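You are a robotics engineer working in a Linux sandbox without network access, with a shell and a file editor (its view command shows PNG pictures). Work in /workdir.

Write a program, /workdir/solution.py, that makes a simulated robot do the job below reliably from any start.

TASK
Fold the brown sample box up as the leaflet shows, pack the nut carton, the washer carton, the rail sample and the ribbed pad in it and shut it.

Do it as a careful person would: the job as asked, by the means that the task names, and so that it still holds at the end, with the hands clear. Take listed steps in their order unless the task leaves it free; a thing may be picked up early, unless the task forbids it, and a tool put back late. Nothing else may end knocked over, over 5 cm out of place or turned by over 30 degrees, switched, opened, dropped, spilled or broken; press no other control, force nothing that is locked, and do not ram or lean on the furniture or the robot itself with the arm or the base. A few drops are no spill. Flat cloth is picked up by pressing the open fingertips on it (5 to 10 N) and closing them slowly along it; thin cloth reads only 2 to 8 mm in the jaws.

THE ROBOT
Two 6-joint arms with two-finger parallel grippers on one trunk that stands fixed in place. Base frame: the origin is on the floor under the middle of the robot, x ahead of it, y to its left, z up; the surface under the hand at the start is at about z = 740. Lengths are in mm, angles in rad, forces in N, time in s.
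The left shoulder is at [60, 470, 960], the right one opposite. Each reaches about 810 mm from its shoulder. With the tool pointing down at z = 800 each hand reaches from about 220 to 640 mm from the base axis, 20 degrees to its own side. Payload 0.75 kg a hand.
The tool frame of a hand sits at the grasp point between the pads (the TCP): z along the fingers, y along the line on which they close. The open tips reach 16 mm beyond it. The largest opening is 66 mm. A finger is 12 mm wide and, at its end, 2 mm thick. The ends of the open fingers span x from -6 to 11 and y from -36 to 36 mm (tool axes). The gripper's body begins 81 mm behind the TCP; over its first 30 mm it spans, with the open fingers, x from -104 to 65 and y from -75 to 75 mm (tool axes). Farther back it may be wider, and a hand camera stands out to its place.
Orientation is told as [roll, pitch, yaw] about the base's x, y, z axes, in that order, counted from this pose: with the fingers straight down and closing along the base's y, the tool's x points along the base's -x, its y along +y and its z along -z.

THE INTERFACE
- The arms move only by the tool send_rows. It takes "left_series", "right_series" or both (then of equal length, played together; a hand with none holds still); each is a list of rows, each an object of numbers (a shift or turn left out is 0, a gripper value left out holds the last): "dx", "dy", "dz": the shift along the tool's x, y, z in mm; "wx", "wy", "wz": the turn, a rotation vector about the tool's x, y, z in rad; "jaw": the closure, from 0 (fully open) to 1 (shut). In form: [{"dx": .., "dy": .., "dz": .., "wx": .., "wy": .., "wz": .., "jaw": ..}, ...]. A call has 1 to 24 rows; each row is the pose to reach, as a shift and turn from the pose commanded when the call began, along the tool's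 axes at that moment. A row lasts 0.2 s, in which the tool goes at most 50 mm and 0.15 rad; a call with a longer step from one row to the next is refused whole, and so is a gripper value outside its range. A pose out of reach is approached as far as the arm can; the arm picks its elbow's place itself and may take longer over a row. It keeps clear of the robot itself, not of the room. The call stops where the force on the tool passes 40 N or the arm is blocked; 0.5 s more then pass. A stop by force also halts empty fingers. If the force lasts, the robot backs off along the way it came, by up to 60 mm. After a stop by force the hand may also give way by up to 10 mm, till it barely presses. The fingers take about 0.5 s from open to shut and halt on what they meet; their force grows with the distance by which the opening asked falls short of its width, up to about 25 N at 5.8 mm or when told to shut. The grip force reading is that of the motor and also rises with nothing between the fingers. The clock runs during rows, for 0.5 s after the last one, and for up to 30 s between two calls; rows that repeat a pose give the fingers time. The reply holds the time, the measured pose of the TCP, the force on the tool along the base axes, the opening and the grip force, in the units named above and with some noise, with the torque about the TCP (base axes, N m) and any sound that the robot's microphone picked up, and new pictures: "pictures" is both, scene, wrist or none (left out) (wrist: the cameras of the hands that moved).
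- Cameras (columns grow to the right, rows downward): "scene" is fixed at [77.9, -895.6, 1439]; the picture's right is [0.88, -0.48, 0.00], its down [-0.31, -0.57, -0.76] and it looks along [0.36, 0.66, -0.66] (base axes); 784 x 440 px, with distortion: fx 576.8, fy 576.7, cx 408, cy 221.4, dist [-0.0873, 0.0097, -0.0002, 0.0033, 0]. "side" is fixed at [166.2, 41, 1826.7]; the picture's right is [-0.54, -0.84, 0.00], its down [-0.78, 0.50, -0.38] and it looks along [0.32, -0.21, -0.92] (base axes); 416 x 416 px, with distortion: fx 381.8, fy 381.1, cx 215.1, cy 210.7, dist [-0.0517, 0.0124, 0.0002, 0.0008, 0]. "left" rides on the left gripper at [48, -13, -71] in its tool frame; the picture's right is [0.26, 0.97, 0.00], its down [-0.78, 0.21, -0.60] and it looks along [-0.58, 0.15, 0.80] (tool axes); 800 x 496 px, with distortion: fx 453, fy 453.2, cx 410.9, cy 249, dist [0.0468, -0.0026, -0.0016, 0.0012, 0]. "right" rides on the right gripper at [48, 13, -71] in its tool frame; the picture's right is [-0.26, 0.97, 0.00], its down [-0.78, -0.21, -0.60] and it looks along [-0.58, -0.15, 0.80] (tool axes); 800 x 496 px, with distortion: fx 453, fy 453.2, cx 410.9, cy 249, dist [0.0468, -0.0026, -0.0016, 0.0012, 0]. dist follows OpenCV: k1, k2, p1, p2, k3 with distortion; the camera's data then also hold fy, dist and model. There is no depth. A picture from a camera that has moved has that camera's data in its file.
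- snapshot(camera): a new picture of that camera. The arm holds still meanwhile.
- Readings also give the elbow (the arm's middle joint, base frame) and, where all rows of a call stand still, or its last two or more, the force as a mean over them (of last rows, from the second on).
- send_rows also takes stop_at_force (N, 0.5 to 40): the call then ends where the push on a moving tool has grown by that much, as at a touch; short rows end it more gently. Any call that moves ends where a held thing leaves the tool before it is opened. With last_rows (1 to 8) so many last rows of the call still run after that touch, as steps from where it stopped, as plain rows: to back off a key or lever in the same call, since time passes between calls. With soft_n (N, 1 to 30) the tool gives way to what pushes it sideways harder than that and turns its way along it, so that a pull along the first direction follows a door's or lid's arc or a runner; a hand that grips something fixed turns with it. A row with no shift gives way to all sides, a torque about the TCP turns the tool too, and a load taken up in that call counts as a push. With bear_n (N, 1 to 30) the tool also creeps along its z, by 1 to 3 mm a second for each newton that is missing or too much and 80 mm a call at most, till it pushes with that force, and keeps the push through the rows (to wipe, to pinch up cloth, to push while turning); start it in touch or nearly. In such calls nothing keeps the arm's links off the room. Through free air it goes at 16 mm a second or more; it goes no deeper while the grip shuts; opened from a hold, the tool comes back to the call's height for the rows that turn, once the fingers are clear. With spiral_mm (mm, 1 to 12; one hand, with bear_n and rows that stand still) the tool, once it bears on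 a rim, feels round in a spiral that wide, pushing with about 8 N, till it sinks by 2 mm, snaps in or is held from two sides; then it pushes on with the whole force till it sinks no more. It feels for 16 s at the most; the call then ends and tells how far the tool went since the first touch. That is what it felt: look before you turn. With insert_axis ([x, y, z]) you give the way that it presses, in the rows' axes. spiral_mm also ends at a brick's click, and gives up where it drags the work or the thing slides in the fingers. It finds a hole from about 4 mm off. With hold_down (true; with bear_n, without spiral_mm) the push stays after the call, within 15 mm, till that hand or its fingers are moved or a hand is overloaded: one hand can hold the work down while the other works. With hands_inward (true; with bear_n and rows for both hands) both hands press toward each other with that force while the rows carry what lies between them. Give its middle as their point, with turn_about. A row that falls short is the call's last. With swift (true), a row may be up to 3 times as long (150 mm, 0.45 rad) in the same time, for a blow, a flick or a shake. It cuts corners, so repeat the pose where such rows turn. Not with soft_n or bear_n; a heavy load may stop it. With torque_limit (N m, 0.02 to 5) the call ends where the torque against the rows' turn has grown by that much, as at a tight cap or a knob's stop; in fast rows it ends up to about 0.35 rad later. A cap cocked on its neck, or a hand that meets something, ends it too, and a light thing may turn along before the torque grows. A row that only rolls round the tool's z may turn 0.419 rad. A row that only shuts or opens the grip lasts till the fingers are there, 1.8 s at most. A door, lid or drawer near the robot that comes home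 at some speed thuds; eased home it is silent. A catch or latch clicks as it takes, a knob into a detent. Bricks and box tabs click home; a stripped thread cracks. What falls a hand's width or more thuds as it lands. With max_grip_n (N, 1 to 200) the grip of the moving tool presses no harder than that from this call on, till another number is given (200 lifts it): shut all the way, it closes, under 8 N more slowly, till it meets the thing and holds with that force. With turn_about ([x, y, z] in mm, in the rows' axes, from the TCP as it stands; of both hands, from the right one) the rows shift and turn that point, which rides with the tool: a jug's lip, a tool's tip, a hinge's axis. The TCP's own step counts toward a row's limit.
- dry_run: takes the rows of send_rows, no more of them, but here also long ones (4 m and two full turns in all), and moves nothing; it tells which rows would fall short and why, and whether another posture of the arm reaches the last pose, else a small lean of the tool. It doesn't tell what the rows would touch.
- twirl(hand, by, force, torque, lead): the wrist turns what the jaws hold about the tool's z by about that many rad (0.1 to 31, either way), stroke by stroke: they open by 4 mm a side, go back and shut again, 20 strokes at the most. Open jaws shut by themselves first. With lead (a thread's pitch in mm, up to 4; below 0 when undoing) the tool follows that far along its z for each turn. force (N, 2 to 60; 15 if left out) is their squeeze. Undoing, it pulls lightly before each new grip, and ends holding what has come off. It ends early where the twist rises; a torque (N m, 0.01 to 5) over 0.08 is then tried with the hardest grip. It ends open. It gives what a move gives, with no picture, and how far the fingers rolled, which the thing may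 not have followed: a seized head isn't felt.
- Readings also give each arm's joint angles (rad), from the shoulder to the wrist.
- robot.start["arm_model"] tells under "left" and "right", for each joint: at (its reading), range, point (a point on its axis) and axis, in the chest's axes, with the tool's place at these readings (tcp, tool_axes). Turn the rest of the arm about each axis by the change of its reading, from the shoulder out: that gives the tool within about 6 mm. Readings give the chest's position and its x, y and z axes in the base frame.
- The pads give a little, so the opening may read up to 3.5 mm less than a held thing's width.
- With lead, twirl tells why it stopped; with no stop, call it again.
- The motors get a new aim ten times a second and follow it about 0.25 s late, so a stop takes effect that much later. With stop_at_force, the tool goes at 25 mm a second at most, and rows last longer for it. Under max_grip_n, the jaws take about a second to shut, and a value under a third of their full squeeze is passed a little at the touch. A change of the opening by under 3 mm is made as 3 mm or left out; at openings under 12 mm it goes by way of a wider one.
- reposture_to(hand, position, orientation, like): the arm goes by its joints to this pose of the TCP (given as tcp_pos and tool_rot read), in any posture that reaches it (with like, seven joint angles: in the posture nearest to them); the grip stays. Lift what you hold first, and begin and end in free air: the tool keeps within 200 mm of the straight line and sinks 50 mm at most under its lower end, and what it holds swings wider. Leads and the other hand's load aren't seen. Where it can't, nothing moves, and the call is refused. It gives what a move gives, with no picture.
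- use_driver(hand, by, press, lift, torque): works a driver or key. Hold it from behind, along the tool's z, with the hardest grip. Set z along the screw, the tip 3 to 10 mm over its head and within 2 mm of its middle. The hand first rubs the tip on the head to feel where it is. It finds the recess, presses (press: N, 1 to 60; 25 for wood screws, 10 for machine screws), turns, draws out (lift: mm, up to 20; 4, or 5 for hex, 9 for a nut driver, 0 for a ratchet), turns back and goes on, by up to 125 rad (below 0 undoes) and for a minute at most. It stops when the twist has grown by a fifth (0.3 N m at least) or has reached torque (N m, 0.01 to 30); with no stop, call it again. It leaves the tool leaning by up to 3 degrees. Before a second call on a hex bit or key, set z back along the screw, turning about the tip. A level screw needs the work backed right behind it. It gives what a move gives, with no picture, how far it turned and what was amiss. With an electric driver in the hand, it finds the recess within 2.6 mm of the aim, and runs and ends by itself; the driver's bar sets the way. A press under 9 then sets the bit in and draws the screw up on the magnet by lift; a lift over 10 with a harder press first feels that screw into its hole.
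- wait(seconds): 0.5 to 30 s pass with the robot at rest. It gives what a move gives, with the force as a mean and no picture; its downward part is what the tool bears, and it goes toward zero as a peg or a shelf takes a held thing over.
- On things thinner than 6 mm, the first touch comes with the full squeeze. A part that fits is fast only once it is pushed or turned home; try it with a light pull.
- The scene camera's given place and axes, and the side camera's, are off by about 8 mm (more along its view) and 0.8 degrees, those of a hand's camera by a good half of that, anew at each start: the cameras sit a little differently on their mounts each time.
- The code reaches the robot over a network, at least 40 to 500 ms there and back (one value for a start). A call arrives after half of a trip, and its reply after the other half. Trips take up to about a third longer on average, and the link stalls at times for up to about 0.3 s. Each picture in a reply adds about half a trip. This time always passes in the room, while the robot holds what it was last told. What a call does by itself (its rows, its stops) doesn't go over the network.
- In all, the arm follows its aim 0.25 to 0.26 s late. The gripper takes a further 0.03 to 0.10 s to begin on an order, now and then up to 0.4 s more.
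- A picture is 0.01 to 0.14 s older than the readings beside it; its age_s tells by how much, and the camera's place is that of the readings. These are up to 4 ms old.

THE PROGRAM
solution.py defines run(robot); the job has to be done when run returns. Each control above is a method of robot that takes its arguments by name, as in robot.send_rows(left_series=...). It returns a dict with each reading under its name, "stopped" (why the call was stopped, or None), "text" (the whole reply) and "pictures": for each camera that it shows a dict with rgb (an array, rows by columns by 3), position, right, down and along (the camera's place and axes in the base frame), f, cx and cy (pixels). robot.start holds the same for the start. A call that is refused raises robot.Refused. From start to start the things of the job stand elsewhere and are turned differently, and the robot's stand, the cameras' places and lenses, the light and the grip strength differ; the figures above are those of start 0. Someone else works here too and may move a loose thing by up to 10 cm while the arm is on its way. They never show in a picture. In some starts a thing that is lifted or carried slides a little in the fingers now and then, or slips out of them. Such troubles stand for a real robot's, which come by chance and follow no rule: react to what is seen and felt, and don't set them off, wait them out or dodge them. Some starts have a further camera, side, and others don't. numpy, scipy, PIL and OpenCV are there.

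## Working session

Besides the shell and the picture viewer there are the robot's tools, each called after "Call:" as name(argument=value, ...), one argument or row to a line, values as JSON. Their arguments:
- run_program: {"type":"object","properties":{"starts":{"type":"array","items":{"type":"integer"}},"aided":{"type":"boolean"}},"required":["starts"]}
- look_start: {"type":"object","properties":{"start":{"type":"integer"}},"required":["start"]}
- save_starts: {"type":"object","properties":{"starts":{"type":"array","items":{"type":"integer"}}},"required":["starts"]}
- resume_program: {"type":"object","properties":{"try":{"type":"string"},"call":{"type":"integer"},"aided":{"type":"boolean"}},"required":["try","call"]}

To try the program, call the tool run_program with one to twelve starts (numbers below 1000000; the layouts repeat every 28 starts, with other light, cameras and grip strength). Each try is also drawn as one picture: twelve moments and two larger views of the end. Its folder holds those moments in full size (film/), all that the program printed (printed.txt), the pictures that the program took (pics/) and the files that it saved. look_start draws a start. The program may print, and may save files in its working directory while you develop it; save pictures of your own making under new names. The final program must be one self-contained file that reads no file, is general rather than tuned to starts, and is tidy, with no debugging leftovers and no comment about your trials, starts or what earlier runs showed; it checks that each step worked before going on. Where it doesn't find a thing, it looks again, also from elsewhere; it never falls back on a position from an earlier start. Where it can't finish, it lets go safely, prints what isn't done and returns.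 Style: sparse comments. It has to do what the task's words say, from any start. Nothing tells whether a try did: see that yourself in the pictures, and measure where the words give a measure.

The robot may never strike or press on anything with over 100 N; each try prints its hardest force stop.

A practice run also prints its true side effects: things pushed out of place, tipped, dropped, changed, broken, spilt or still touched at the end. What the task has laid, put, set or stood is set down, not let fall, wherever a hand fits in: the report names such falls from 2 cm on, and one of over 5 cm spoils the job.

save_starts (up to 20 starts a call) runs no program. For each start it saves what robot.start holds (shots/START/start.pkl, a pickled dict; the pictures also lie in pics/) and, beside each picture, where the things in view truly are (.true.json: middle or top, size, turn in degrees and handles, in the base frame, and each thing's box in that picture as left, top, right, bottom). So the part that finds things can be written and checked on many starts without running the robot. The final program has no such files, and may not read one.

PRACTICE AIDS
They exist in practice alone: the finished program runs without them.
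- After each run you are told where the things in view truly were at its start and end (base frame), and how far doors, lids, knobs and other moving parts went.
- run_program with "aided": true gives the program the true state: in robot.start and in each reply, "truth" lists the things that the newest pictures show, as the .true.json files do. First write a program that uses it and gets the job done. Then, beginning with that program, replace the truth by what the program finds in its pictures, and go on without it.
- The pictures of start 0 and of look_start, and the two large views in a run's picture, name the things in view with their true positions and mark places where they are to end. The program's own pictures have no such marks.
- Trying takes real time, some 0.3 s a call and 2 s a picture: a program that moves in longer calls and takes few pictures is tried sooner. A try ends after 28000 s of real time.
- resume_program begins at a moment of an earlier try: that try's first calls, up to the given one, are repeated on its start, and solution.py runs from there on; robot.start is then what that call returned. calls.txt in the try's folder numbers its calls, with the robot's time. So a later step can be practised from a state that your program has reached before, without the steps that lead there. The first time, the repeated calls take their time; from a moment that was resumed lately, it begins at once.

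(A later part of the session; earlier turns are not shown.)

```bash
cd /workdir; cat src/g_fold.py
```

```text
    # ------------------------------------------------------------ folding

    def hold(self, hand, u, v, axes, width, force=24.0):
        """Press the box down on the table."""
        self.move({hand: [Way((u, v, 90), axes, width, NO_FORCE, 0), Way((u, v, 10))]})
        self.move({hand: [Way((u, v, CARD)), Way(force=-force * Z)]}, step=3)

    def bracing(self, hand, push):
        """The waypoint at which a holding hand adds that push to its pressing."""
        return Way(force=hand.force[2] * Z + push)

    def lift(self, hand, hinge, out, length, axes, finger, top=60):
        """Raise a flat panel by pressing a finger's pad against its cut edge."""
        holder, edge = hand.mate, hinge + length * out
        self.move({hand: [Way(edge + 6 * out + 75 * Z, axes, OPEN, NO_FORCE, finger), Way(edge + 6 * out + 10 * Z)]})
        self.move({hand: [Way(edge + 4 * out), Way(force=-3 * Z)]}, step=3)
        self.move({hand: [Way(edge, force=-12 * out - 2 * Z)], holder: [self.bracing(holder, 8 * out)]}, step=2)
        self.move({hand: [arc(hinge, out, a, length, 2, 12) for a in np.linspace(3, top, 12)]}, step=length / 16)
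        self.move({hand: [Way(edge + 7 * out + 0.85 * length * np.sin(np.radians(top)) * Z, force=NO_FORCE)],
                   holder: [self.bracing(holder, 0)]}, step=8)
        self.rise(hand, 70)

    def bend(self, hand, hinge, out, length, axes, width, finger, angle, seconds):
        """Reach under a raised panel and push it past its place, since the card springs back."""
        under = [hinge + a * out + z * Z for a, z in ((length + 7, 0.62 * length), (length + 7, 7.5), (length - 2, 7.5),
                                                      (0.78 * length, 0.33 * length), (0.49 * length, 0.58 * length))]
        radius = 0.74 * length
        self.move({hand: [Way(under[0] + 50 * Z, axes, width, NO_FORCE, finger), Way(under[0])]})
        self.move({hand: [Way(at) for at in under[1:]]}, step=6)
        self.move({hand: [arc(hinge, out, a, radius, 3) for a in np.linspace(65, angle, 7)]}, step=6)
        if seconds:
            self.arms.wait(seconds)
        ways = [arc(hinge, out, a, radius) for a in np.linspace(angle - 10, 0.5 * angle - 8, 4)]
        self.move({hand: ways + [Way(hinge + 0.75 * length * out + 78 * Z)]}, step=10)

    def fold(self, hand, name, view, raise_it, bend_it, angle, least):
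        """Lift and bend a panel till it stays at the least angle asked for."""
        bent = False
        for _ in range(2 * TRIES):
            now = self.angles[name]
            if now >= least:
                return
            self.unsure = [name] + [other for other in PANELS if PANELS[other].parent == name and now >= 17]
            if now < 17:
                raise_it()
            else:
                angle = min(angle + (least + 3 - now) / 0.6, angle + 14, 170) if bent and now > 45 else angle
                bend_it(angle)
                bent = True
            self.look(hand, view)
        raise Trouble(f'the {name if isinstance(name, str) else name[0]} does not stay up')

    def hold_floor(self, hand):
        """Hold the floor with one hand, after the other has made way."""
        sign = 1 if hand is self.aft else -1
        for each in self.arms.hands:
            self.rise(each, 90)
        self.move({self.fore: [FRONT_VIEW], self.aft: [LID_VIEW]})
        self.hold(hand, 0, 22 * sign, tool(90, 0, 32 * sign), 20)

    def fold_sides(self):
        self.hold_floor(self.aft)
        self.look(self.fore, FRONT_VIEW)
        for s in (1, -1):
            hinge, axes = PANELS['side', s].hinge, tool(90, 8 * s, -16 - 6 * s)
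            self.fold(self.fore, ('side', s), SIDE_VIEWS[s],
                      lambda: self.lift(self.fore, hinge - 5 * V, s * U, 48.6, axes, -s),
                      lambda angle: self.bend(self.fore, hinge - 40 * V, s * U, 48.6, axes, OPEN, -s, angle, 15), 153, 83)

    def push_ear(self, hand, s, end):
        corner, axes = np.array([100 * s, 73.3 * end, 0]), tool(90, 3 * s, 30 * end)

        def way(angle, push=0.0, radius=42, height=13):
            along, round_ = heading(angle, end * V, -s * U), heading(angle + 90, end * V, -s * U)
            at = corner + radius * along + height * Z - 4 * abs(np.sin(np.radians(angle))) * round_
            return Way(at, axes, OPEN, push * round_, -s)

        self.move({hand: [way(-40, 0, 47, 80), way(-40, 0, 47)]})
        self.move({hand: [way(a, min(a / 40, 3)) for a in np.linspace(0, 135 if end < 0 else 128, 10)]}, step=7)
        self.arms.wait(8)
        self.move({hand: [way(90), way(50), way(50, 0, 50, 75)]}, step=12)
        # Turning the ear in bends its side outward a little.
        self.move({hand: [Way((125 * s, 40 * end, 75)), Way((125 * s, 40 * end, 30))]})
        self.move({hand: [Way((96 * s, 40 * end, 30), force=-2 * s * U)]}, step=5)
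        self.move({hand: [Way((115 * s, 40 * end, 30), force=NO_FORCE), Way((115 * s, 40 * end, 80))]}, step=8)

    def fold_ears(self):
        for hand, end, kind, view in ((self.fore, -1, 'front ear', FRONT_VIEW), (self.aft, 1, 'back ear', BACK_VIEW)):
            if not hand.mate.force.any():
                self.hold_floor(hand.mate)
                self.look(hand, view)
            for s in (-1, 1):
                for _ in range(TRIES):
                    if self.angles[kind, s] > 45:
                        break
                    self.unsure = [(kind, s)]
                    self.push_ear(hand, s, end)
                    self.look(hand, view)
                if self.angles[kind, s] <= 45:
                    raise Trouble(f'a {kind} does not stay in')

    def raise_front(self):
        """Stand the front panel up, crease its top and let it spring back."""
        hand, holder, hinge = self.fore, self.aft, PANELS['front wall'].hinge
        top = hinge + WALL * Z
        self.move({hand: [Way((0, -186, 80), tool(0, 0, -12), OPEN, NO_FORCE, -1), Way((0, -183, 30))]})
        self.move({hand: [Way((0, -186, 6), tool(0, 0, -45)), Way((0, -180, 2)), Way((0, -163, 3))]}, step=8)
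        steps = ((10, 86), (25, 85), (40, 84), (55, 76), (70, 72), (80, 72), (90, 72))
        self.move({hand: [arc(hinge, -V, a, r, 2) for a, r in steps], holder: [self.bracing(holder, -2 * V)]}, step=7)
        steps = ((92, 6, 3), (110, 8, 3), (135, 8, 2))
        self.move({hand: [arc(top, -V, a, 23, *f) for a, *f in steps], holder: [self.bracing(holder, -5 * V)]}, step=3)
        self.move({hand: [arc(top, -V, a, 24, 7) for a in (160, 185)], holder: [self.bracing(holder, 0)]}, step=3)
        self.move({hand: [arc(top, -V, 205, 26, 10)._replace(axes=tool(0, 0, -25))]}, step=3)
        self.arms.wait(5)
        ways = [arc(top, -V, a, 25) for a in (180, 150, 120)]
        ways += [arc(hinge, -V, a, r)._replace(axes=tool(0, 0, -45)) for a, r in ((80, 68), (60, 62), (35, 55))]
        self.move({hand: ways}, step=8)

    def roll_front(self):
        """Roll the inner wall over the ears between the two fingers, and pinch till its tabs click."""
        hand, holder, hinge = self.fore, self.aft, PANELS['front wall'].hinge
        steps = ((35, 42, 45, 0), (55, 42, 46, 3), (65, 42, 48, 3), (76, 41, 50, 3), (87, 40, 50, 3))
        self.move({hand: [arc(hinge, -V, a, r, push)._replace(axes=tool(0, 0, -lean)) for a, r, lean, push in steps],
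                   holder: [self.bracing(holder, -2 * V)]}, step=5)
        steps = ((38, 46, 46, 2, 0), (30, 28, 44, 1, 2), (21, 14, 38, 1, 3), (14, 4, 30, 1, 2))
        for z, lean, width, push, press in steps:
            self.move({hand: [Way((0, -79, z), tool(0, 0, -lean), width, (0, push, -press))]}, step=4, twist=0.07)
        self.move({hand: [Way((0, -78, 11), tool(0), 24, NO_FORCE)]}, step=4, twist=0.07)
        clicks = self.arms.clicks
        self.move({hand: [Way((0, -72, 12), width=10, finger=0), Way(width=0)], holder: [self.bracing(holder, 0)]},
                  step=5, hold=3)
        self.arms.wait(5)
        for lean in (-8, 6, -12):
            if self.arms.clicks >= clicks + 2:
                break
            self.move({hand: [Way((0, -73, 15), tool(0, 0, lean), force=3 * Z)]}, step=5, twist=0.05, hold=3)
            self.move({hand: [Way((0, -73, 12), tool(0), force=NO_FORCE)]}, step=5, twist=0.05, hold=3)
        self.move({hand: [Way(width=30)]}, hold=2)
        self.rise(hand, 95)

    def fold_front(self):
        hand, view = self.fore, FRONT_VIEW._replace(at=(0, -210, 150))
        self.hold_floor(self.aft)
        self.look(hand, view)
        for _ in range(2 * TRIES):
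            if self.angles['front wall'] > 82:
                return
            if self.angles['front wall'] < 20 and self.angles['inner wall'] < 8:
                self.unsure = ['inner wall']
                self.lift(hand, -126.1 * V, -V, 50, tool(0, 0, -12), -1, 46)
                self.look(hand, view)
                continue
            self.unsure = ['front wall']
            if self.angles['front wall'] < 20:
                self.move({self.aft: [Way(force=NO_FORCE), Way((0, 22, 12)), Way((0, 35, 12), tool(90, 0, 35)),
                                      Way((0, 35, CARD)), Way(force=-26 * Z)]}, step=4)
                self.raise_front()
            else:
                self.move({hand: [Way((0, -150, 90), tool(0, 0, -45), OPEN, NO_FORCE, -1), Way((0, -130, 25))]})
            self.roll_front()
            self.angles.update({'front wall': 90, 'wall top': 80, 'inner wall': 99})
            self.look(hand, FRONT_VIEW)
        raise Trouble('the front wall does not latch')

    def crease_lid(self):
        """Turn the wings and the flap in while the table still backs the lid."""
        hand = self.aft
        for each in self.arms.hands:
            self.rise(each, 90)
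        self.move({hand: [LID_VIEW], self.fore: [Way((0, 0, 130), tool(90, 0, -20), 40)]})
        self.hold(self.fore, 0, 154, tool(90, 0, -36), 40)
        self.look(hand, LID_VIEW)
        for s in (1, -1):
            hinge, axes = PANELS['wing', s].hinge, tool(90, 3 * s, 24)
            self.fold(hand, ('wing', s), WING_VIEWS[s],
                      lambda: self.lift(hand, hinge + 195 * V, s * U, 39.6, axes, -s),
                      lambda angle: self.bend(hand, hinge + 218 * V, s * U, 39.6, axes, OPEN, -s, angle, 8), 159, 89)
        # A flap that is bent only part way presses on the front wall, and that keeps the lid shut.
        hinge = PANELS['flap'].hinge
        self.fold(hand, 'flap', LID_VIEW, lambda: self.lift(hand, hinge, V, 39.3, tool(0, 0, 8), 1),
                  lambda angle: self.bend(hand, hinge, V, 39.3, tool(0, 0, 22), 30, 1, angle, 0), 115, 52)

    def raise_lid(self):
        """Slide a finger under the flap's fold, and stand the back wall up by the lid."""
        hand, holder = self.aft, self.fore
        self.move({hand: [Way((0, 325, 200), tool(0, 0, 38), OPEN, NO_FORCE, 1), Way((0, 320, 90)), Way((0, 312, 14))]})
        self.move({hand: [Way((0, 284, 5)), Way((0, 276, 0)), Way(force=-2 * Z)]}, step=8)
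        self.move({hand: [Way((0, 266, 0), force=(0, -6, -1))], holder: [self.bracing(holder, 4 * V)]}, step=3)
        self.move({hand: [Way((0, 250, 5), tool(0, 0, 45), force=NO_FORCE)], holder: [self.bracing(holder, 0)]}, step=4)
        self.move({hand: [lid_way(wall, 17, 120) for wall in (5, 15, 30, 45, 60, 75, 85, 90)]}, step=10)
        self.move({hand: [lid_way(75, 10, 120, 0), lid_way(60, 0, 120, 0), Way((0, 235, 195)), Way((0, 330, 225))]}, step=12)

    def fold_back(self):
        for each in self.arms.hands:
            self.rise(each, 100)
        for _ in range(TRIES):
            if self.angles['back wall'] > 28:
                return
            self.move({self.fore: [Way((0, 0, 130), tool(90, 0, -15)), Way((0, -10, 130), tool(-90, 0, -15))]})
            self.hold(self.fore, 0, -15, tool(-90, 0, -15), 50)
            self.look(self.aft, LID_VIEW)
            self.unsure = ['back wall']
            self.raise_lid()
            self.rise(self.fore, 100)
            self.look(self.fore, FRONT_VIEW)
        raise Trouble('the back wall does not stay up')

    def shut(self):
        fore, aft = self.fore, self.aft

        def behind(wall, lid, radius):
            return lid_way(wall, lid, radius)._replace(axes=tool(90, 0, 55 - 0.15 * max(lid - 10, 0)))

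        self.look(fore, FRONT_VIEW)
        start = lid_way(self.angles['back wall'] - 8, self.angles['lid'], 122, 0).at
        self.move({aft: [Way((0, 330, 225), tool(90, 0, 55), 50, NO_FORCE, 0), Way(start + 70 * V + 40 * Z), Way(start)],
                   fore: [Way((0, -70, 110), tool(-90, 0, -35), 60, NO_FORCE, 0), Way((0, -70, 57))]})
        self.move({fore: [Way((0, -70, 51), force=-12 * Z)]}, step=3)
        self.move({aft: [behind(50, 8, 122), behind(70, 10, 122), behind(85, 12, 110), behind(90, 30, 85)]}, step=10)
        self.move({aft: [behind(90, 42, 70), behind(90, 54, 60)]}, step=6)
        self.move({fore: [Way(force=NO_FORCE), Way((0, -85, 62)), Way((0, -130, 95)),
                          Way((0, -130, 150), tool(0, 0, -10), 42, finger=1)]})
        self.move({aft: [behind(90, 58, 60)]}, step=8)
        self.move({fore: [corner_way(50, 62, 0), corner_way(60, 62, 0)]}, step=6)
        self.move({aft: [Way((0, 40, 100), force=NO_FORCE), Way((0, 100, 70), tool(90, 0, 35)), Way((0, 100, 38))]})
        self.move({aft: [Way((0, 81, 38), force=-V)]}, step=4)
        for lid, flap, push in ((63, 80, 1), (66, 95, 2), (70, 105, 2.5), (75, 105, 2.5), (79, 102, 2.5)):
            self.move({fore: [corner_way(lid, flap, push)], aft: [Way(force=-(push + 0.5) * V)]}, step=3, twist=0.07)
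        self.move({fore: [Way((0, -44, 74), tool(0, 0, -12), 48, -Z)], aft: [Way(force=-V)]}, step=10)
        self.move({fore: [Way((0, -46, 51), force=-5 * Z)]}, step=4)
        self.arms.wait(10)
        self.move({aft: [Way((0, 100, 45), force=NO_FORCE), Way((0, 250, 150))]}, step=15)
        self.rise(fore, 110)
        self.angles.update({'back wall': 88, 'lid': 92, 'flap': 88})
        self.unsure = ['lid']
        self.look(fore, FRONT_VIEW)



    # ------------------------------------------------------------ the whole job

    def let_go(self):
        """Set down what is held, take the pressure off and lift both hands."""
        self.arms.wait(0.5)
        if self.holding():
            origin = self.held.origin
            self.carry(origin, self.held.axes, CARD * self.in_box(self.held.item))
        self.held = None
        for hand in sorted(self.arms.hands, key=lambda hand: hand.force.any()):
            self.arms.move(TABLE, {hand: [Way(force=NO_FORCE)]})
            if hand.width < OPEN - 1 and hand.opening > hand.width + 1.5:
                self.arms.move(TABLE, {hand: [Way(width=min(hand.opening + 12, OPEN))]}, hold=3)
            self.rise(hand, 130)

    def attempt(self, name, step):
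        for _ in range(TRIES):
            try:
                step()
                return True
            except self.troubles as trouble:
                print(f'{name}: {trouble}')
            for _ in range(2):
                with suppress(*self.troubles):
                    self.let_go()
                    break
        return False

    def steps(self):
        return [('find the box', self.find_things), ('slide the flat box within reach', self.place_blank),
                ('fold the sides up', self.fold_sides), ('turn the ears in', self.fold_ears),
                ('roll the front wall over', self.fold_front), ('crease the wings and the flap', self.crease_lid),
                ('fold the back wall up', self.fold_back),
                *((f'pack the {item.name}', partial(self.pack, item)) for item in ITEMS),
                ('shut the lid', self.shut)]


def run(robot):
    job = Job(robot)
    steps = job.steps()
    for k, (name, step) in enumerate(steps):
        if not job.attempt(name, step):
            print('Not done:', ', '.join(name for name, _ in steps[k:]))
            return
    print('The box is folded, packed and shut.')
```

```bash
cd /workdir; cat src/f_job.py
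```

```text
# ---------------------------------------------------------------- the job

# Where both arms reach every crease, for a lid that points to the left.
WORK_POSE = (402.0, -45.0, np.radians(-8))
# Tip and leans for the right hand; the left one mirrors them.
SURVEY = (((400, -140, 280), (-80, 0, -20)), ((440, -350, 300), (0, 0, 0)), ((300, -330, 300), (0, 10, 0)),
          ((330, -130, 290), (0, 5, -10)), ((400, -260, 280), (90, 0, -10)), ((470, -300, 250), (150, -20, -5)))
SURVEY_SHIFTS = (0, 0, 0), (40, -30, 30), (-30, -10, 40)
# Views of the blank in the box frame, for the hand at its front wall and the hand at its lid.
FORE_VIEWS = (((30, -150, 150), (90, 0, 10)), ((40, -20, 110), (90, 8, -25)), ((-60, -130, 130), (0, 0, -15)),
              ((0, -40, 140), (-90, 0, -25)))
AFT_VIEWS = (((0, 250, 150), (90, 0, 25)), ((40, 170, 130), (80, 0, 35)), ((-60, 220, 130), (0, 0, 25)),
             ((0, 260, 160), (-90, 0, 10)))
FRONT_VIEW = Way((-20, -160, 210), tool(90, 0, 3), OPEN, NO_FORCE, 0)
LID_VIEW = Way((20, 240, 210), tool(90, 0, 33), OPEN, NO_FORCE, 0)
SIDE_VIEWS = {s: FRONT_VIEW._replace(at=(60 * s - 10, -175, 165)) for s in (1, -1)}
BACK_VIEW = LID_VIEW._replace(at=(45, 170, 215))
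WING_VIEWS = {s: LID_VIEW._replace(at=(40 * s + 20, 210, 220)) for s in (1, -1)}
STAND_BACK = Way((0, -260, 170), tool(90), OPEN, NO_FORCE, 0)
AFT_STAND_BACK = Way((-30, 330, 225), tool(-90, 0, 20))
OVER_LID = 225.0
# The part of the floor that the fingers reach and the lid's wings and flap leave free, and each item's place in it.
INSIDE_MIDDLE, INSIDE_HALF = np.array([(0, 4.5), (67, 60.5)])
SLOTS = {'nut carton': (46, 28), 'washer carton': (-46, 28), 'rail sample': (0, 18), 'ribbed pad': (-43, -37)}
TRIES = 4
Held = namedtuple('Held', 'hand item origin axes offset')


def arc(hinge, out, angle, radius, push=0.0, squeeze=0.0):
    """The waypoint on a panel's outer face, pushing it round its hinge and squeezing it toward the hinge."""
    along, round_ = heading(angle, out, Z), heading(angle + 90, out, Z)
    return Way(hinge + HINGE_Z * (Z - round_) + radius * along, force=push * round_ - squeeze * along)


def lid_way(wall, lid, radius, push=1.0):
    """The waypoint on the lid's outside; under a low lid the finger meets it at its far edge."""
    hinge, slope = PANELS['back wall'].hinge + WALL * heading(wall, V, Z), wall + lid
    if slope >= 45:
        return arc(hinge, V, slope, radius, push)
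    way = arc(hinge, V, slope, LID, push)
    return way._replace(at=way.at - (LID - radius) * heading(45, V, Z))


def corner_way(lid, flap, push):
    """One finger on the lid and the other on its flap."""
    upper = lid_way(90, lid, 123).at
    hinge = PANELS['back wall'].hinge + WALL * Z + LID * heading(90 + lid, V, Z)
    span = upper - arc(hinge, V, 90 + lid + flap, 24).at
    return Way(upper, tool(0, 0, -np.degrees(np.arctan2(span[2], span[1]))), norm(span), (0, push, -0.5), 1)


class Job:
    """The fore hand works on the front wall's side of the box, the aft hand on the lid's side."""

    def __init__(self, robot):
        self.arms, self.troubles = Arms(robot), (Trouble, robot.Refused)
        self.calibration = Calibration(self.arms.hands)
        self.box = self.fore = self.aft = None
        self.angles, self.unsure = dict.fromkeys(PANELS, 0.0), []
        self.free = np.zeros(MAP_X.shape, bool)
        self.places, self.packed, self.held = {}, [], None

    def move(self, paths, **options):
        self.arms.move(self.box, paths, **options)

    def rise(self, hand, height):
        """Let off the force and go straight up, if the hand is lower."""
        at = TABLE.local(hand.aim[0])
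        self.arms.move(TABLE, {hand: [Way(force=NO_FORCE, finger=0), Way((*at[:2], max(at[2], height)))]}, step=20)

    # ------------------------------------------------------------ finding the things

    def survey(self, shift=(0, 0, 0)):
        views = []
        for hand in self.arms.hands:
            self.rise(hand, 240)
        for at, leans in SURVEY:
            paths = {hand: [Way(np.add(at, shift) * [1, hand.side, 1], Frame(flip=hand.side).tool(tool(*leans)), OPEN)]
                     for hand in self.arms.hands}
            self.arms.move(TABLE, paths, step=40, hold=1)
            views += [self.arms.view(hand) for hand in self.arms.hands]
        return views

    def calibrate(self, views):
        """Refine the calibration and the pose of the blank; tells whether both hands saw it."""
        calibration, known = self.calibration, len(self.calibration.sightings)
        self.box = find_blank(views)
        calibration.frames.append(self.box)
        for spans in ((60, 40, 25, 12, 6, 4), (24, 12, 6, 3), (8, 4, 3)):
            del calibration.sightings[known:]
            good = {view.hand for view in views if calibration.add_blank(view, spans)}
            self.box = calibration.solve()
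        return len(good) == 2

    def find_things(self):
        for shift in SURVEY_SHIFTS:
            views = self.survey(shift)
            for view in views:
                self.calibration.add_fingers(view)
            if not self.calibrate(views):
                continue
            self.fore, self.aft = (self.arms.right, self.arms.left)[::self.box.flip]
            self.free |= sum(view.top_down(view.table) > 0.9 for view in views) > 0
            for item in ITEMS:
                self.note_item(item, views)
            if len(self.places) == len(ITEMS):
                break
        if self.fore is None:
            raise Trouble('the flat box was not found')

    def note_item(self, item, views, near=None, radius=0):
        sightings = [s for s in (sight_item(view, item, near, radius) for view in views) if s]
        if sightings:
            self.set_place(item, max(sightings, key=lambda s: s.score))
        return bool(sightings)

    def set_place(self, item, sighting):
        if item in self.places:
            old = self.places[item]
            self.free |= footprint(old.frame, [outline(old.size, 12)]) > 0
        self.places[item] = sighting

    def room(self, item):
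        """How far each cell of the table is from everything but this item and the flat box."""
        own = self.places[item]
        taken = ~(self.free | (blank_print(self.box) | footprint(own.frame, [outline(own.size, 14)]) > 0))
        taken = cv2.morphologyEx(taken.astype(np.uint8), cv2.MORPH_OPEN, np.ones((3, 3)))
        for other, place in self.places.items():
            if other != item:
                taken |= footprint(place.frame, [outline(place.size)])
        return distance_to(taken)

    def look(self, hand, way):
        """Measure the box's pose and hinge angles from about this waypoint."""
        for shift in ((0, 0, 0), (-40, 0, 50), (30, 0, 100)):
            self.move({hand: [way._replace(at=np.add(way.at, shift))]}, hold=1)
            view = self.arms.view(hand)
            state = locate_box(view, self.box, self.angles, self.unsure)
            if state:
                (self.box, self.angles), self.unsure = state, []
                return view
        raise Trouble('the box is not where it was')

    # ------------------------------------------------------------ handling the samples

    def in_box(self, item):
        return self.angles['front wall'] > 45 and (abs(self.box.local(self.places[item].frame.origin)) < (95, 76, 1)).all()

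    def hand_for(self, item):
        if self.in_box(item):
            return self.fore
        return self.arms.left if self.places[item].frame.pose[1] > 0 else self.arms.right

    def packing_lean(self, hand):
        return 20 if hand is self.aft else 5

    def grasp_for(self, item, lid_up):
        hand = self.hand_for(item)
        return choose_grasp(hand, self.places[item], self.packing_lean(hand), self.room(item), lid_up and self.work_frame())

    def travel(self, hand, at, axes, height, **options):
        """Go to a point given in the base frame, at no less than that height, and over the lid if it is in the way."""
        here, there = TABLE.local(hand.aim[0]), TABLE.local(at)
        height = max(here[2], there[2], height)
        if self.angles['back wall'] > 10:
            track = self.box.local(TABLE.point(np.linspace(here, there, 20)))
            if (abs(track[:, :2] - (0, 165)) < (190, 95)).all(1).any() and norm((there - here)[:2]) > 60:
                height = max(height, OVER_LID)
        ways = [Way((*here[:2], height), finger=0), Way((*there[:2], height), axes), Way(there)]
        self.arms.move(TABLE, {hand: ways}, **options)

    def make_way(self, hand):
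        """Take the other hand out of this one's way to the box."""
        other = hand.mate
        if self.angles['back wall'] > 10 and norm(self.box.local(other.aim[0])[:2]) < 250:
            way = STAND_BACK if other is self.fore else AFT_STAND_BACK
            self.travel(other, self.box.point(way.at), self.box.tool(way.axes), 120)

    def search(self, item):
        """Look for an item that is not where it was: from above that place first, then all over the table."""
        if item in self.places:
            hand, near = self.hand_for(item), self.places[item].frame.origin
            outward = unit((near - hand.shoulder) * [1, 1, 0])
            self.make_way(hand)
            for swing in (0, 0.9):
                facing = turn((np.arctan2(outward[1], outward[0]) + swing * hand.side) * Z)
                self.travel(hand, near - 110 * facing[:, 0] + 250 * Z, facing @ tool(0), 250, hold=1)
                if self.note_item(item, [self.arms.view(hand)], near, 220):
                    return
        if not any(self.note_item(item, self.survey(shift)) for shift in SURVEY_SHIFTS):
            raise Trouble(f'the {item.name} was not found')

    def approach(self, item):
        """Come down over the item till two looks agree on where it lies; gives the hand and the grasp."""
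        if item not in self.places:
            self.search(item)
        for _ in range(2 * TRIES):
            hand, grasp = self.hand_for(item), self.grasp_for(item, self.angles['back wall'] > 10)
            self.make_way(hand)
            self.arms.move(TABLE, {hand: [Way(width=OPEN)]})
            self.travel(hand, grasp.tip + grasp.axes @ HOVER, grasp.axes, 90, hold=1)
            grasp = self.follow(hand, item, grasp, 20)
            if grasp:
                self.arms.move(TABLE, {hand: [Way(TABLE.local(grasp.tip + grasp.axes @ CLOSE_BY), grasp.axes)]},
                               step=15, hold=1)
                grasp = self.follow(hand, item, grasp, 8)
            if grasp:
                return hand, grasp
        raise Trouble(f'the {item.name} could not be approached')

    def follow(self, hand, item, grasp, tolerance):
        """Look at the item again and shift the grasp with it; None if it lies farther off than that."""
        before = self.places[item]
        if not self.note_item(item, [self.arms.view(hand)], before.frame.origin, 130):
            self.search(item)
            return None
        change = before.frame.gap(self.places[item].frame)
        swing = wrap(change[2], np.pi / 2 if before.size[0] == before.size[1] else np.pi)
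        if norm(change[:2]) > tolerance or abs(swing) > tolerance / 45 or before.size != self.places[item].size:
            return None
        tip = grasp.tip + [*change[:2], 0]
        return Grasp(tip, hand.lean_in(tip, turn(swing * Z) @ grasp.axes), grasp.strain)

    def grip(self, hand, item, grasp):
        place = self.places[item]
        at, width = TABLE.local(grasp.tip) + CARD * Z * self.in_box(item), place.size[1]
        opening = min(width + 12, OPEN) if self.in_box(item) else OPEN
        self.arms.move(TABLE, {hand: [Way(at + 22 * Z, width=opening), Way(at)]}, step=6, hold=1)
        self.arms.move(TABLE, {hand: [Way(width=width - 9)]}, hold=4)
        tip, axes = hand.tip()
        self.held = Held(hand, item, place, grasp.axes, axes.T @ ((grasp.tip - tip) * [1, 1, 0]) * [1, 0, 1])
        self.check_held()
        self.arms.move(TABLE, {hand: [Way(at + 38 * Z)]}, step=10, carrying=True)
        self.check_held()

    def holding(self):
        return self.held and -5 < self.held.hand.opening - self.held.origin.size[1] < 16

    def check_held(self):
        if not self.holding():
            raise Trouble(f'the {self.held.item.name} is not in the fingers')

    def set_down(self, target, floor=0.0):
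        """Lower the held item till it rests at the target, let go and draw back."""
        hand, item, _, _, offset = self.held
        at = TABLE.local(target.frame.point(grip_point(target) + floor * Z) - hand.aim[1] @ offset)
        self.arms.move(TABLE, {hand: [Way(at + 26 * Z)]}, step=12, hold=1, carrying=True)
        self.check_held()
        at = at - (hand.tip()[0] - hand.aim[0]) * [1, 1, 0]
        self.arms.move(TABLE, {hand: [Way(at + 22 * Z), Way(at + 10 * Z)]}, step=6, carrying=True)
        self.arms.move(TABLE, {hand: [Way(at), Way(force=-2 * Z)]}, step=4, hold=1)
        self.arms.move(TABLE, {hand: [Way(width=min(hand.opening + 10, OPEN))]}, hold=3)
        self.held = None
        self.set_place(item, target)
        self.arms.move(TABLE, {hand: [Way(at + 25 * Z, force=NO_FORCE), Way(at + 70 * Z)]}, step=10)

    def carry(self, target, axes, floor=0.0):
        hand = self.held.hand
        height = 88 if floor or self.in_box(self.held.item) else 45
        self.travel(hand, target.frame.point(height * Z), axes, height, step=25, carrying=True)
        self.set_down(target, floor)

    def work_frame(self):
        x, y, yaw = WORK_POSE
        return Frame(x, y * self.box.flip, yaw * self.box.flip, self.box.flip)

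    def slide_frames(self):
        gap = self.box.gap(self.work_frame())
        return [self.box.moved(t * gap) for t in np.linspace(0, 1, 9)]

    def box_distance(self):
        """How far each cell of the table is from the box and from its way to the working place."""
        return distance_to(sum(map(blank_print, self.slide_frames())))

    def needs_parking(self, item):
        place = self.places[item]
        in_the_way = self.box_distance()[cells(place.frame.point(edge_points(place.size)))].min() < 26
        return in_the_way or self.grasp_for(item, True).strain > 5

    def parking(self, hand, item, grasp):
        """A free spot near by, clear of the box and easy to reach, and the tool's axes there."""
        place, room, box = self.places[item], self.room(item), self.box_distance()
        spots = np.stack([MAP_X, MAP_Y, np.full_like(MAP_X, TABLE_Z)], -1)[::2, ::2].reshape(-1, 3)
        reach = norm((spots - hand.shoulder)[:, :2], axis=1)
        spots = spots[(reach > 300) & (reach < 560) & (spots[:, 1] * hand.side < -60) & (spots[:, 0] > 290)]
        options = []
        for swing in np.radians([0, 30, -30, 60, -60, 90, -90]):
            body = cells(spots[:, None] + edge_points(place.size) @ (turn(swing * Z) @ place.frame.axes).T)
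            fingers = cells(spots[:, None] + np.outer([-42, 42], turn(swing * Z) @ grasp.axes[:, 1]))
            slack = np.min([room[body].min(1) - 16, box[body].min(1) - 34, room[fingers].min(1) - 8], 0)
            merit = np.minimum(slack, 12) - 0.04 * norm(spots - place.frame.origin, axis=1) - 2 * abs(swing)
            options += [(merit[k], spots[k], swing) for k in np.argsort(-merit)[:240:6] if slack[k] > -10]
        for _, spot, swing in sorted(options, key=lambda option: -option[0]):
            axes = turn(swing * Z) @ grasp.axes
            q, parked = hand.joints(spot, axes), place._replace(frame=Frame(*spot[:2], place.frame.pose[2] + swing))
            if (q[4] > 0.2 and abs(q[5]) < 2.8 and abs(q[5] - hand.joints(*grasp[:2])[5]) < 2.5
                    and clearance(spot, axes, TABLE, PLATFORM) > 10
                    and choose_grasp(hand, parked, self.packing_lean(hand), room, self.work_frame()).strain < 1):
                return parked, axes
        raise Trouble(f'there is no free spot for the {item.name}')

    def park(self, hand, item, grasp):
        parked, axes = self.parking(hand, item, grasp)
        self.grip(hand, item, grasp)
        self.carry(parked, axes)

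    def clear_way(self):
        """Set the samples that lie in the box's way, or are hard to reach, on a better spot."""
        for item in ITEMS:
            if item in self.places and self.needs_parking(item):
                for _ in range(TRIES):
                    hand, grasp = self.approach(item)
                    if not self.needs_parking(item):
                        break
                    self.park(hand, item, grasp)
                self.rise(hand, 150)

    def gap_in_box(self, item, spots, half):
        """How far a rectangle with these half sides keeps from the packed items, for each spot in the box."""
        gaps = [np.full(len(spots), 99.0)]
        for other in self.packed:
            if other != item:
                points = self.box.local(self.places[other].frame.point(edge_points(self.places[other].size)))
                gaps.append((abs(spots[:, None] - points[:, :2]) - half).max(2).min(1))
        return np.min(gaps, 0)

    def slot(self, item):
        """The item's own place in the box, shifted as far as the packed items ask."""
        size, (u, v) = self.places[item].size, SLOTS[item.name]
        half = np.array([size[1], size[0]]) / 2
        spots = np.mgrid[-66:67:2.0, -66:67:2.0].reshape(2, -1).T + INSIDE_MIDDLE
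        rim = (INSIDE_HALF - half - abs(spots - INSIDE_MIDDLE)).min(1)
        gap = np.minimum(self.gap_in_box(item, spots, half), self.gap_in_box(item, spots, (half[0] + 8, 8)) + 4)
        merit = np.minimum(np.minimum(gap, 10), rim + 10) - 0.1 * norm(spots - INSIDE_MIDDLE - (u, v * self.box.flip), axis=1)
        place = self.box.point((*spots[merit.argmax()], 0))
        return self.places[item]._replace(frame=Frame(*place[:2], self.box.pose[2] + np.pi / 2))

    def lies_well(self, item):
        """Whether the item lies in the box, clear of the others and of the lid's wings and flap."""
        place = self.places[item]
        points = self.box.local(place.frame.point(edge_points(place.size)))[:, :2]
        inner = [self.places[other].frame.local(self.box.point(np.pad(points, ((0, 0), (0, 1)))))
                 for other in self.packed]
        overlaps = [(np.divide(self.places[other].size[:2], 2) - abs(p[:, :2])).min(1).max()
                    for other, p in zip(self.packed, inner)]
        return (abs(points - INSIDE_MIDDLE) < INSIDE_HALF + (13, 7)).all() and max(overlaps, default=0) < 2

    def put_in(self, item):
        for _ in range(TRIES):
            hand, grasp = self.approach(item)
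            if grasp.strain <= 5 or self.in_box(item):
                break
            self.park(hand, item, grasp)
        else:
            raise Trouble(f'the {item.name} cannot be gripped squarely')
        target, sign = self.slot(item), 1 if hand is self.aft else -1
        self.grip(hand, item, grasp)
        self.carry(target, self.box.tool(tool(-90 * sign, 0, sign * self.packing_lean(hand))), CARD)

    def pack(self, item):
        for _ in range(TRIES):
            if item not in self.places or not self.in_box(item):
                self.put_in(item)
            self.make_way(self.fore)
            self.rise(self.fore, 120)
            spot = self.box.local(self.places[item].frame.origin)
            view = self.look(self.fore, Way(spot + [0, -55, 130], tool(90, 0, -5), OPEN))
            if not self.note_item(item, [view], self.box.origin, 130):
                self.search(item)
            elif self.lies_well(item):
                self.packed.append(item)
                return
            else:
                self.put_in(item)
        raise Trouble(f'the {item.name} does not lie well in the box')

    # ------------------------------------------------------------ bringing the blank within reach

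    def drag(self):
        """Slide the blank to the working place under the fingertips of both hands."""
        frames, press = self.slide_frames(), 14.0
        edge = max(MAP_X[self.free.sum(1) > 60].min() + 45, 285)
        spots = {self.fore: [(u, v) for v in (-152, -100, -55, 0) for u in (0, 55, -55)],
                 self.aft: [(u, v) for v in (245, 220, 195, 165) for u in (0, 40, 70, -60)]}
        down, touch, slide, up = {}, {}, {}, {}
        for hand, sign in ((self.fore, -1), (self.aft, 1)):
            spot = max(((u, v, CARD) for u, v in spots[hand]),
                       key=lambda p: min(frames[0].point(p)[0], frames[-1].point(p)[0], edge))
            track = np.array([TABLE.local(frame.point(spot)) for frame in frames])
            axes = max((frames[-1].tool(tool(90, 0, lean * sign)) for lean in (15, 5, -8)),
                       key=lambda axes: min(0.45, *(hand.joints(p, axes)[4] for p in TABLE.point(track))))
            pulls = 0.35 * press * unit(np.gradient(track, axis=0)) - press * Z
            self.rise(hand, 90)
            down[hand] = [Way(track[0] + 90 * Z, axes, 10, NO_FORCE, 0), Way(track[0] + 10 * Z)]
            touch[hand] = [Way(track[0]), Way(force=-press * Z)]
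            slide[hand] = [Way(p, force=pull) for p, pull in zip(track, pulls)]
            up[hand] = [Way(force=-press * Z), Way(force=NO_FORCE), Way(track[-1] + 15 * Z)]
        self.arms.move(TABLE, down)
        self.arms.move(TABLE, touch, step=4, hold=1)
        self.arms.move(TABLE, slide, step=40, hold=2)
        self.arms.move(TABLE, up, step=8)
        self.free |= blank_print(self.box) * (MAP_X > edge - 45) > 0
        self.box = frames[-1]

    def view_blank(self, count):
        views = []
        for hand in self.arms.hands:
            self.rise(hand, 90)
        for (fore_at, fore_leans), (aft_at, aft_leans) in zip(FORE_VIEWS[:count], AFT_VIEWS):
            self.move({self.fore: [Way(fore_at, tool(*fore_leans), OPEN)],
                       self.aft: [Way(aft_at, tool(*aft_leans), OPEN)]}, hold=1)
            views += [self.arms.view(hand) for hand in self.arms.hands]
        if not self.calibrate(views):
            self.calibrate(self.survey())

    def place_blank(self):
        for _ in range(6):
            gap = self.box.gap(self.work_frame())
            if norm(gap[:2]) < 9 and abs(gap[2]) < 0.045:
                break
            self.clear_way()
            self.drag()
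            self.view_blank(1)
        gap = self.box.gap(self.work_frame())
        if norm(gap[:2]) > 25 or abs(gap[2]) > 0.12:
            raise Trouble('the flat box could not be brought within reach')
        self.clear_way()
        self.view_blank(4)
```

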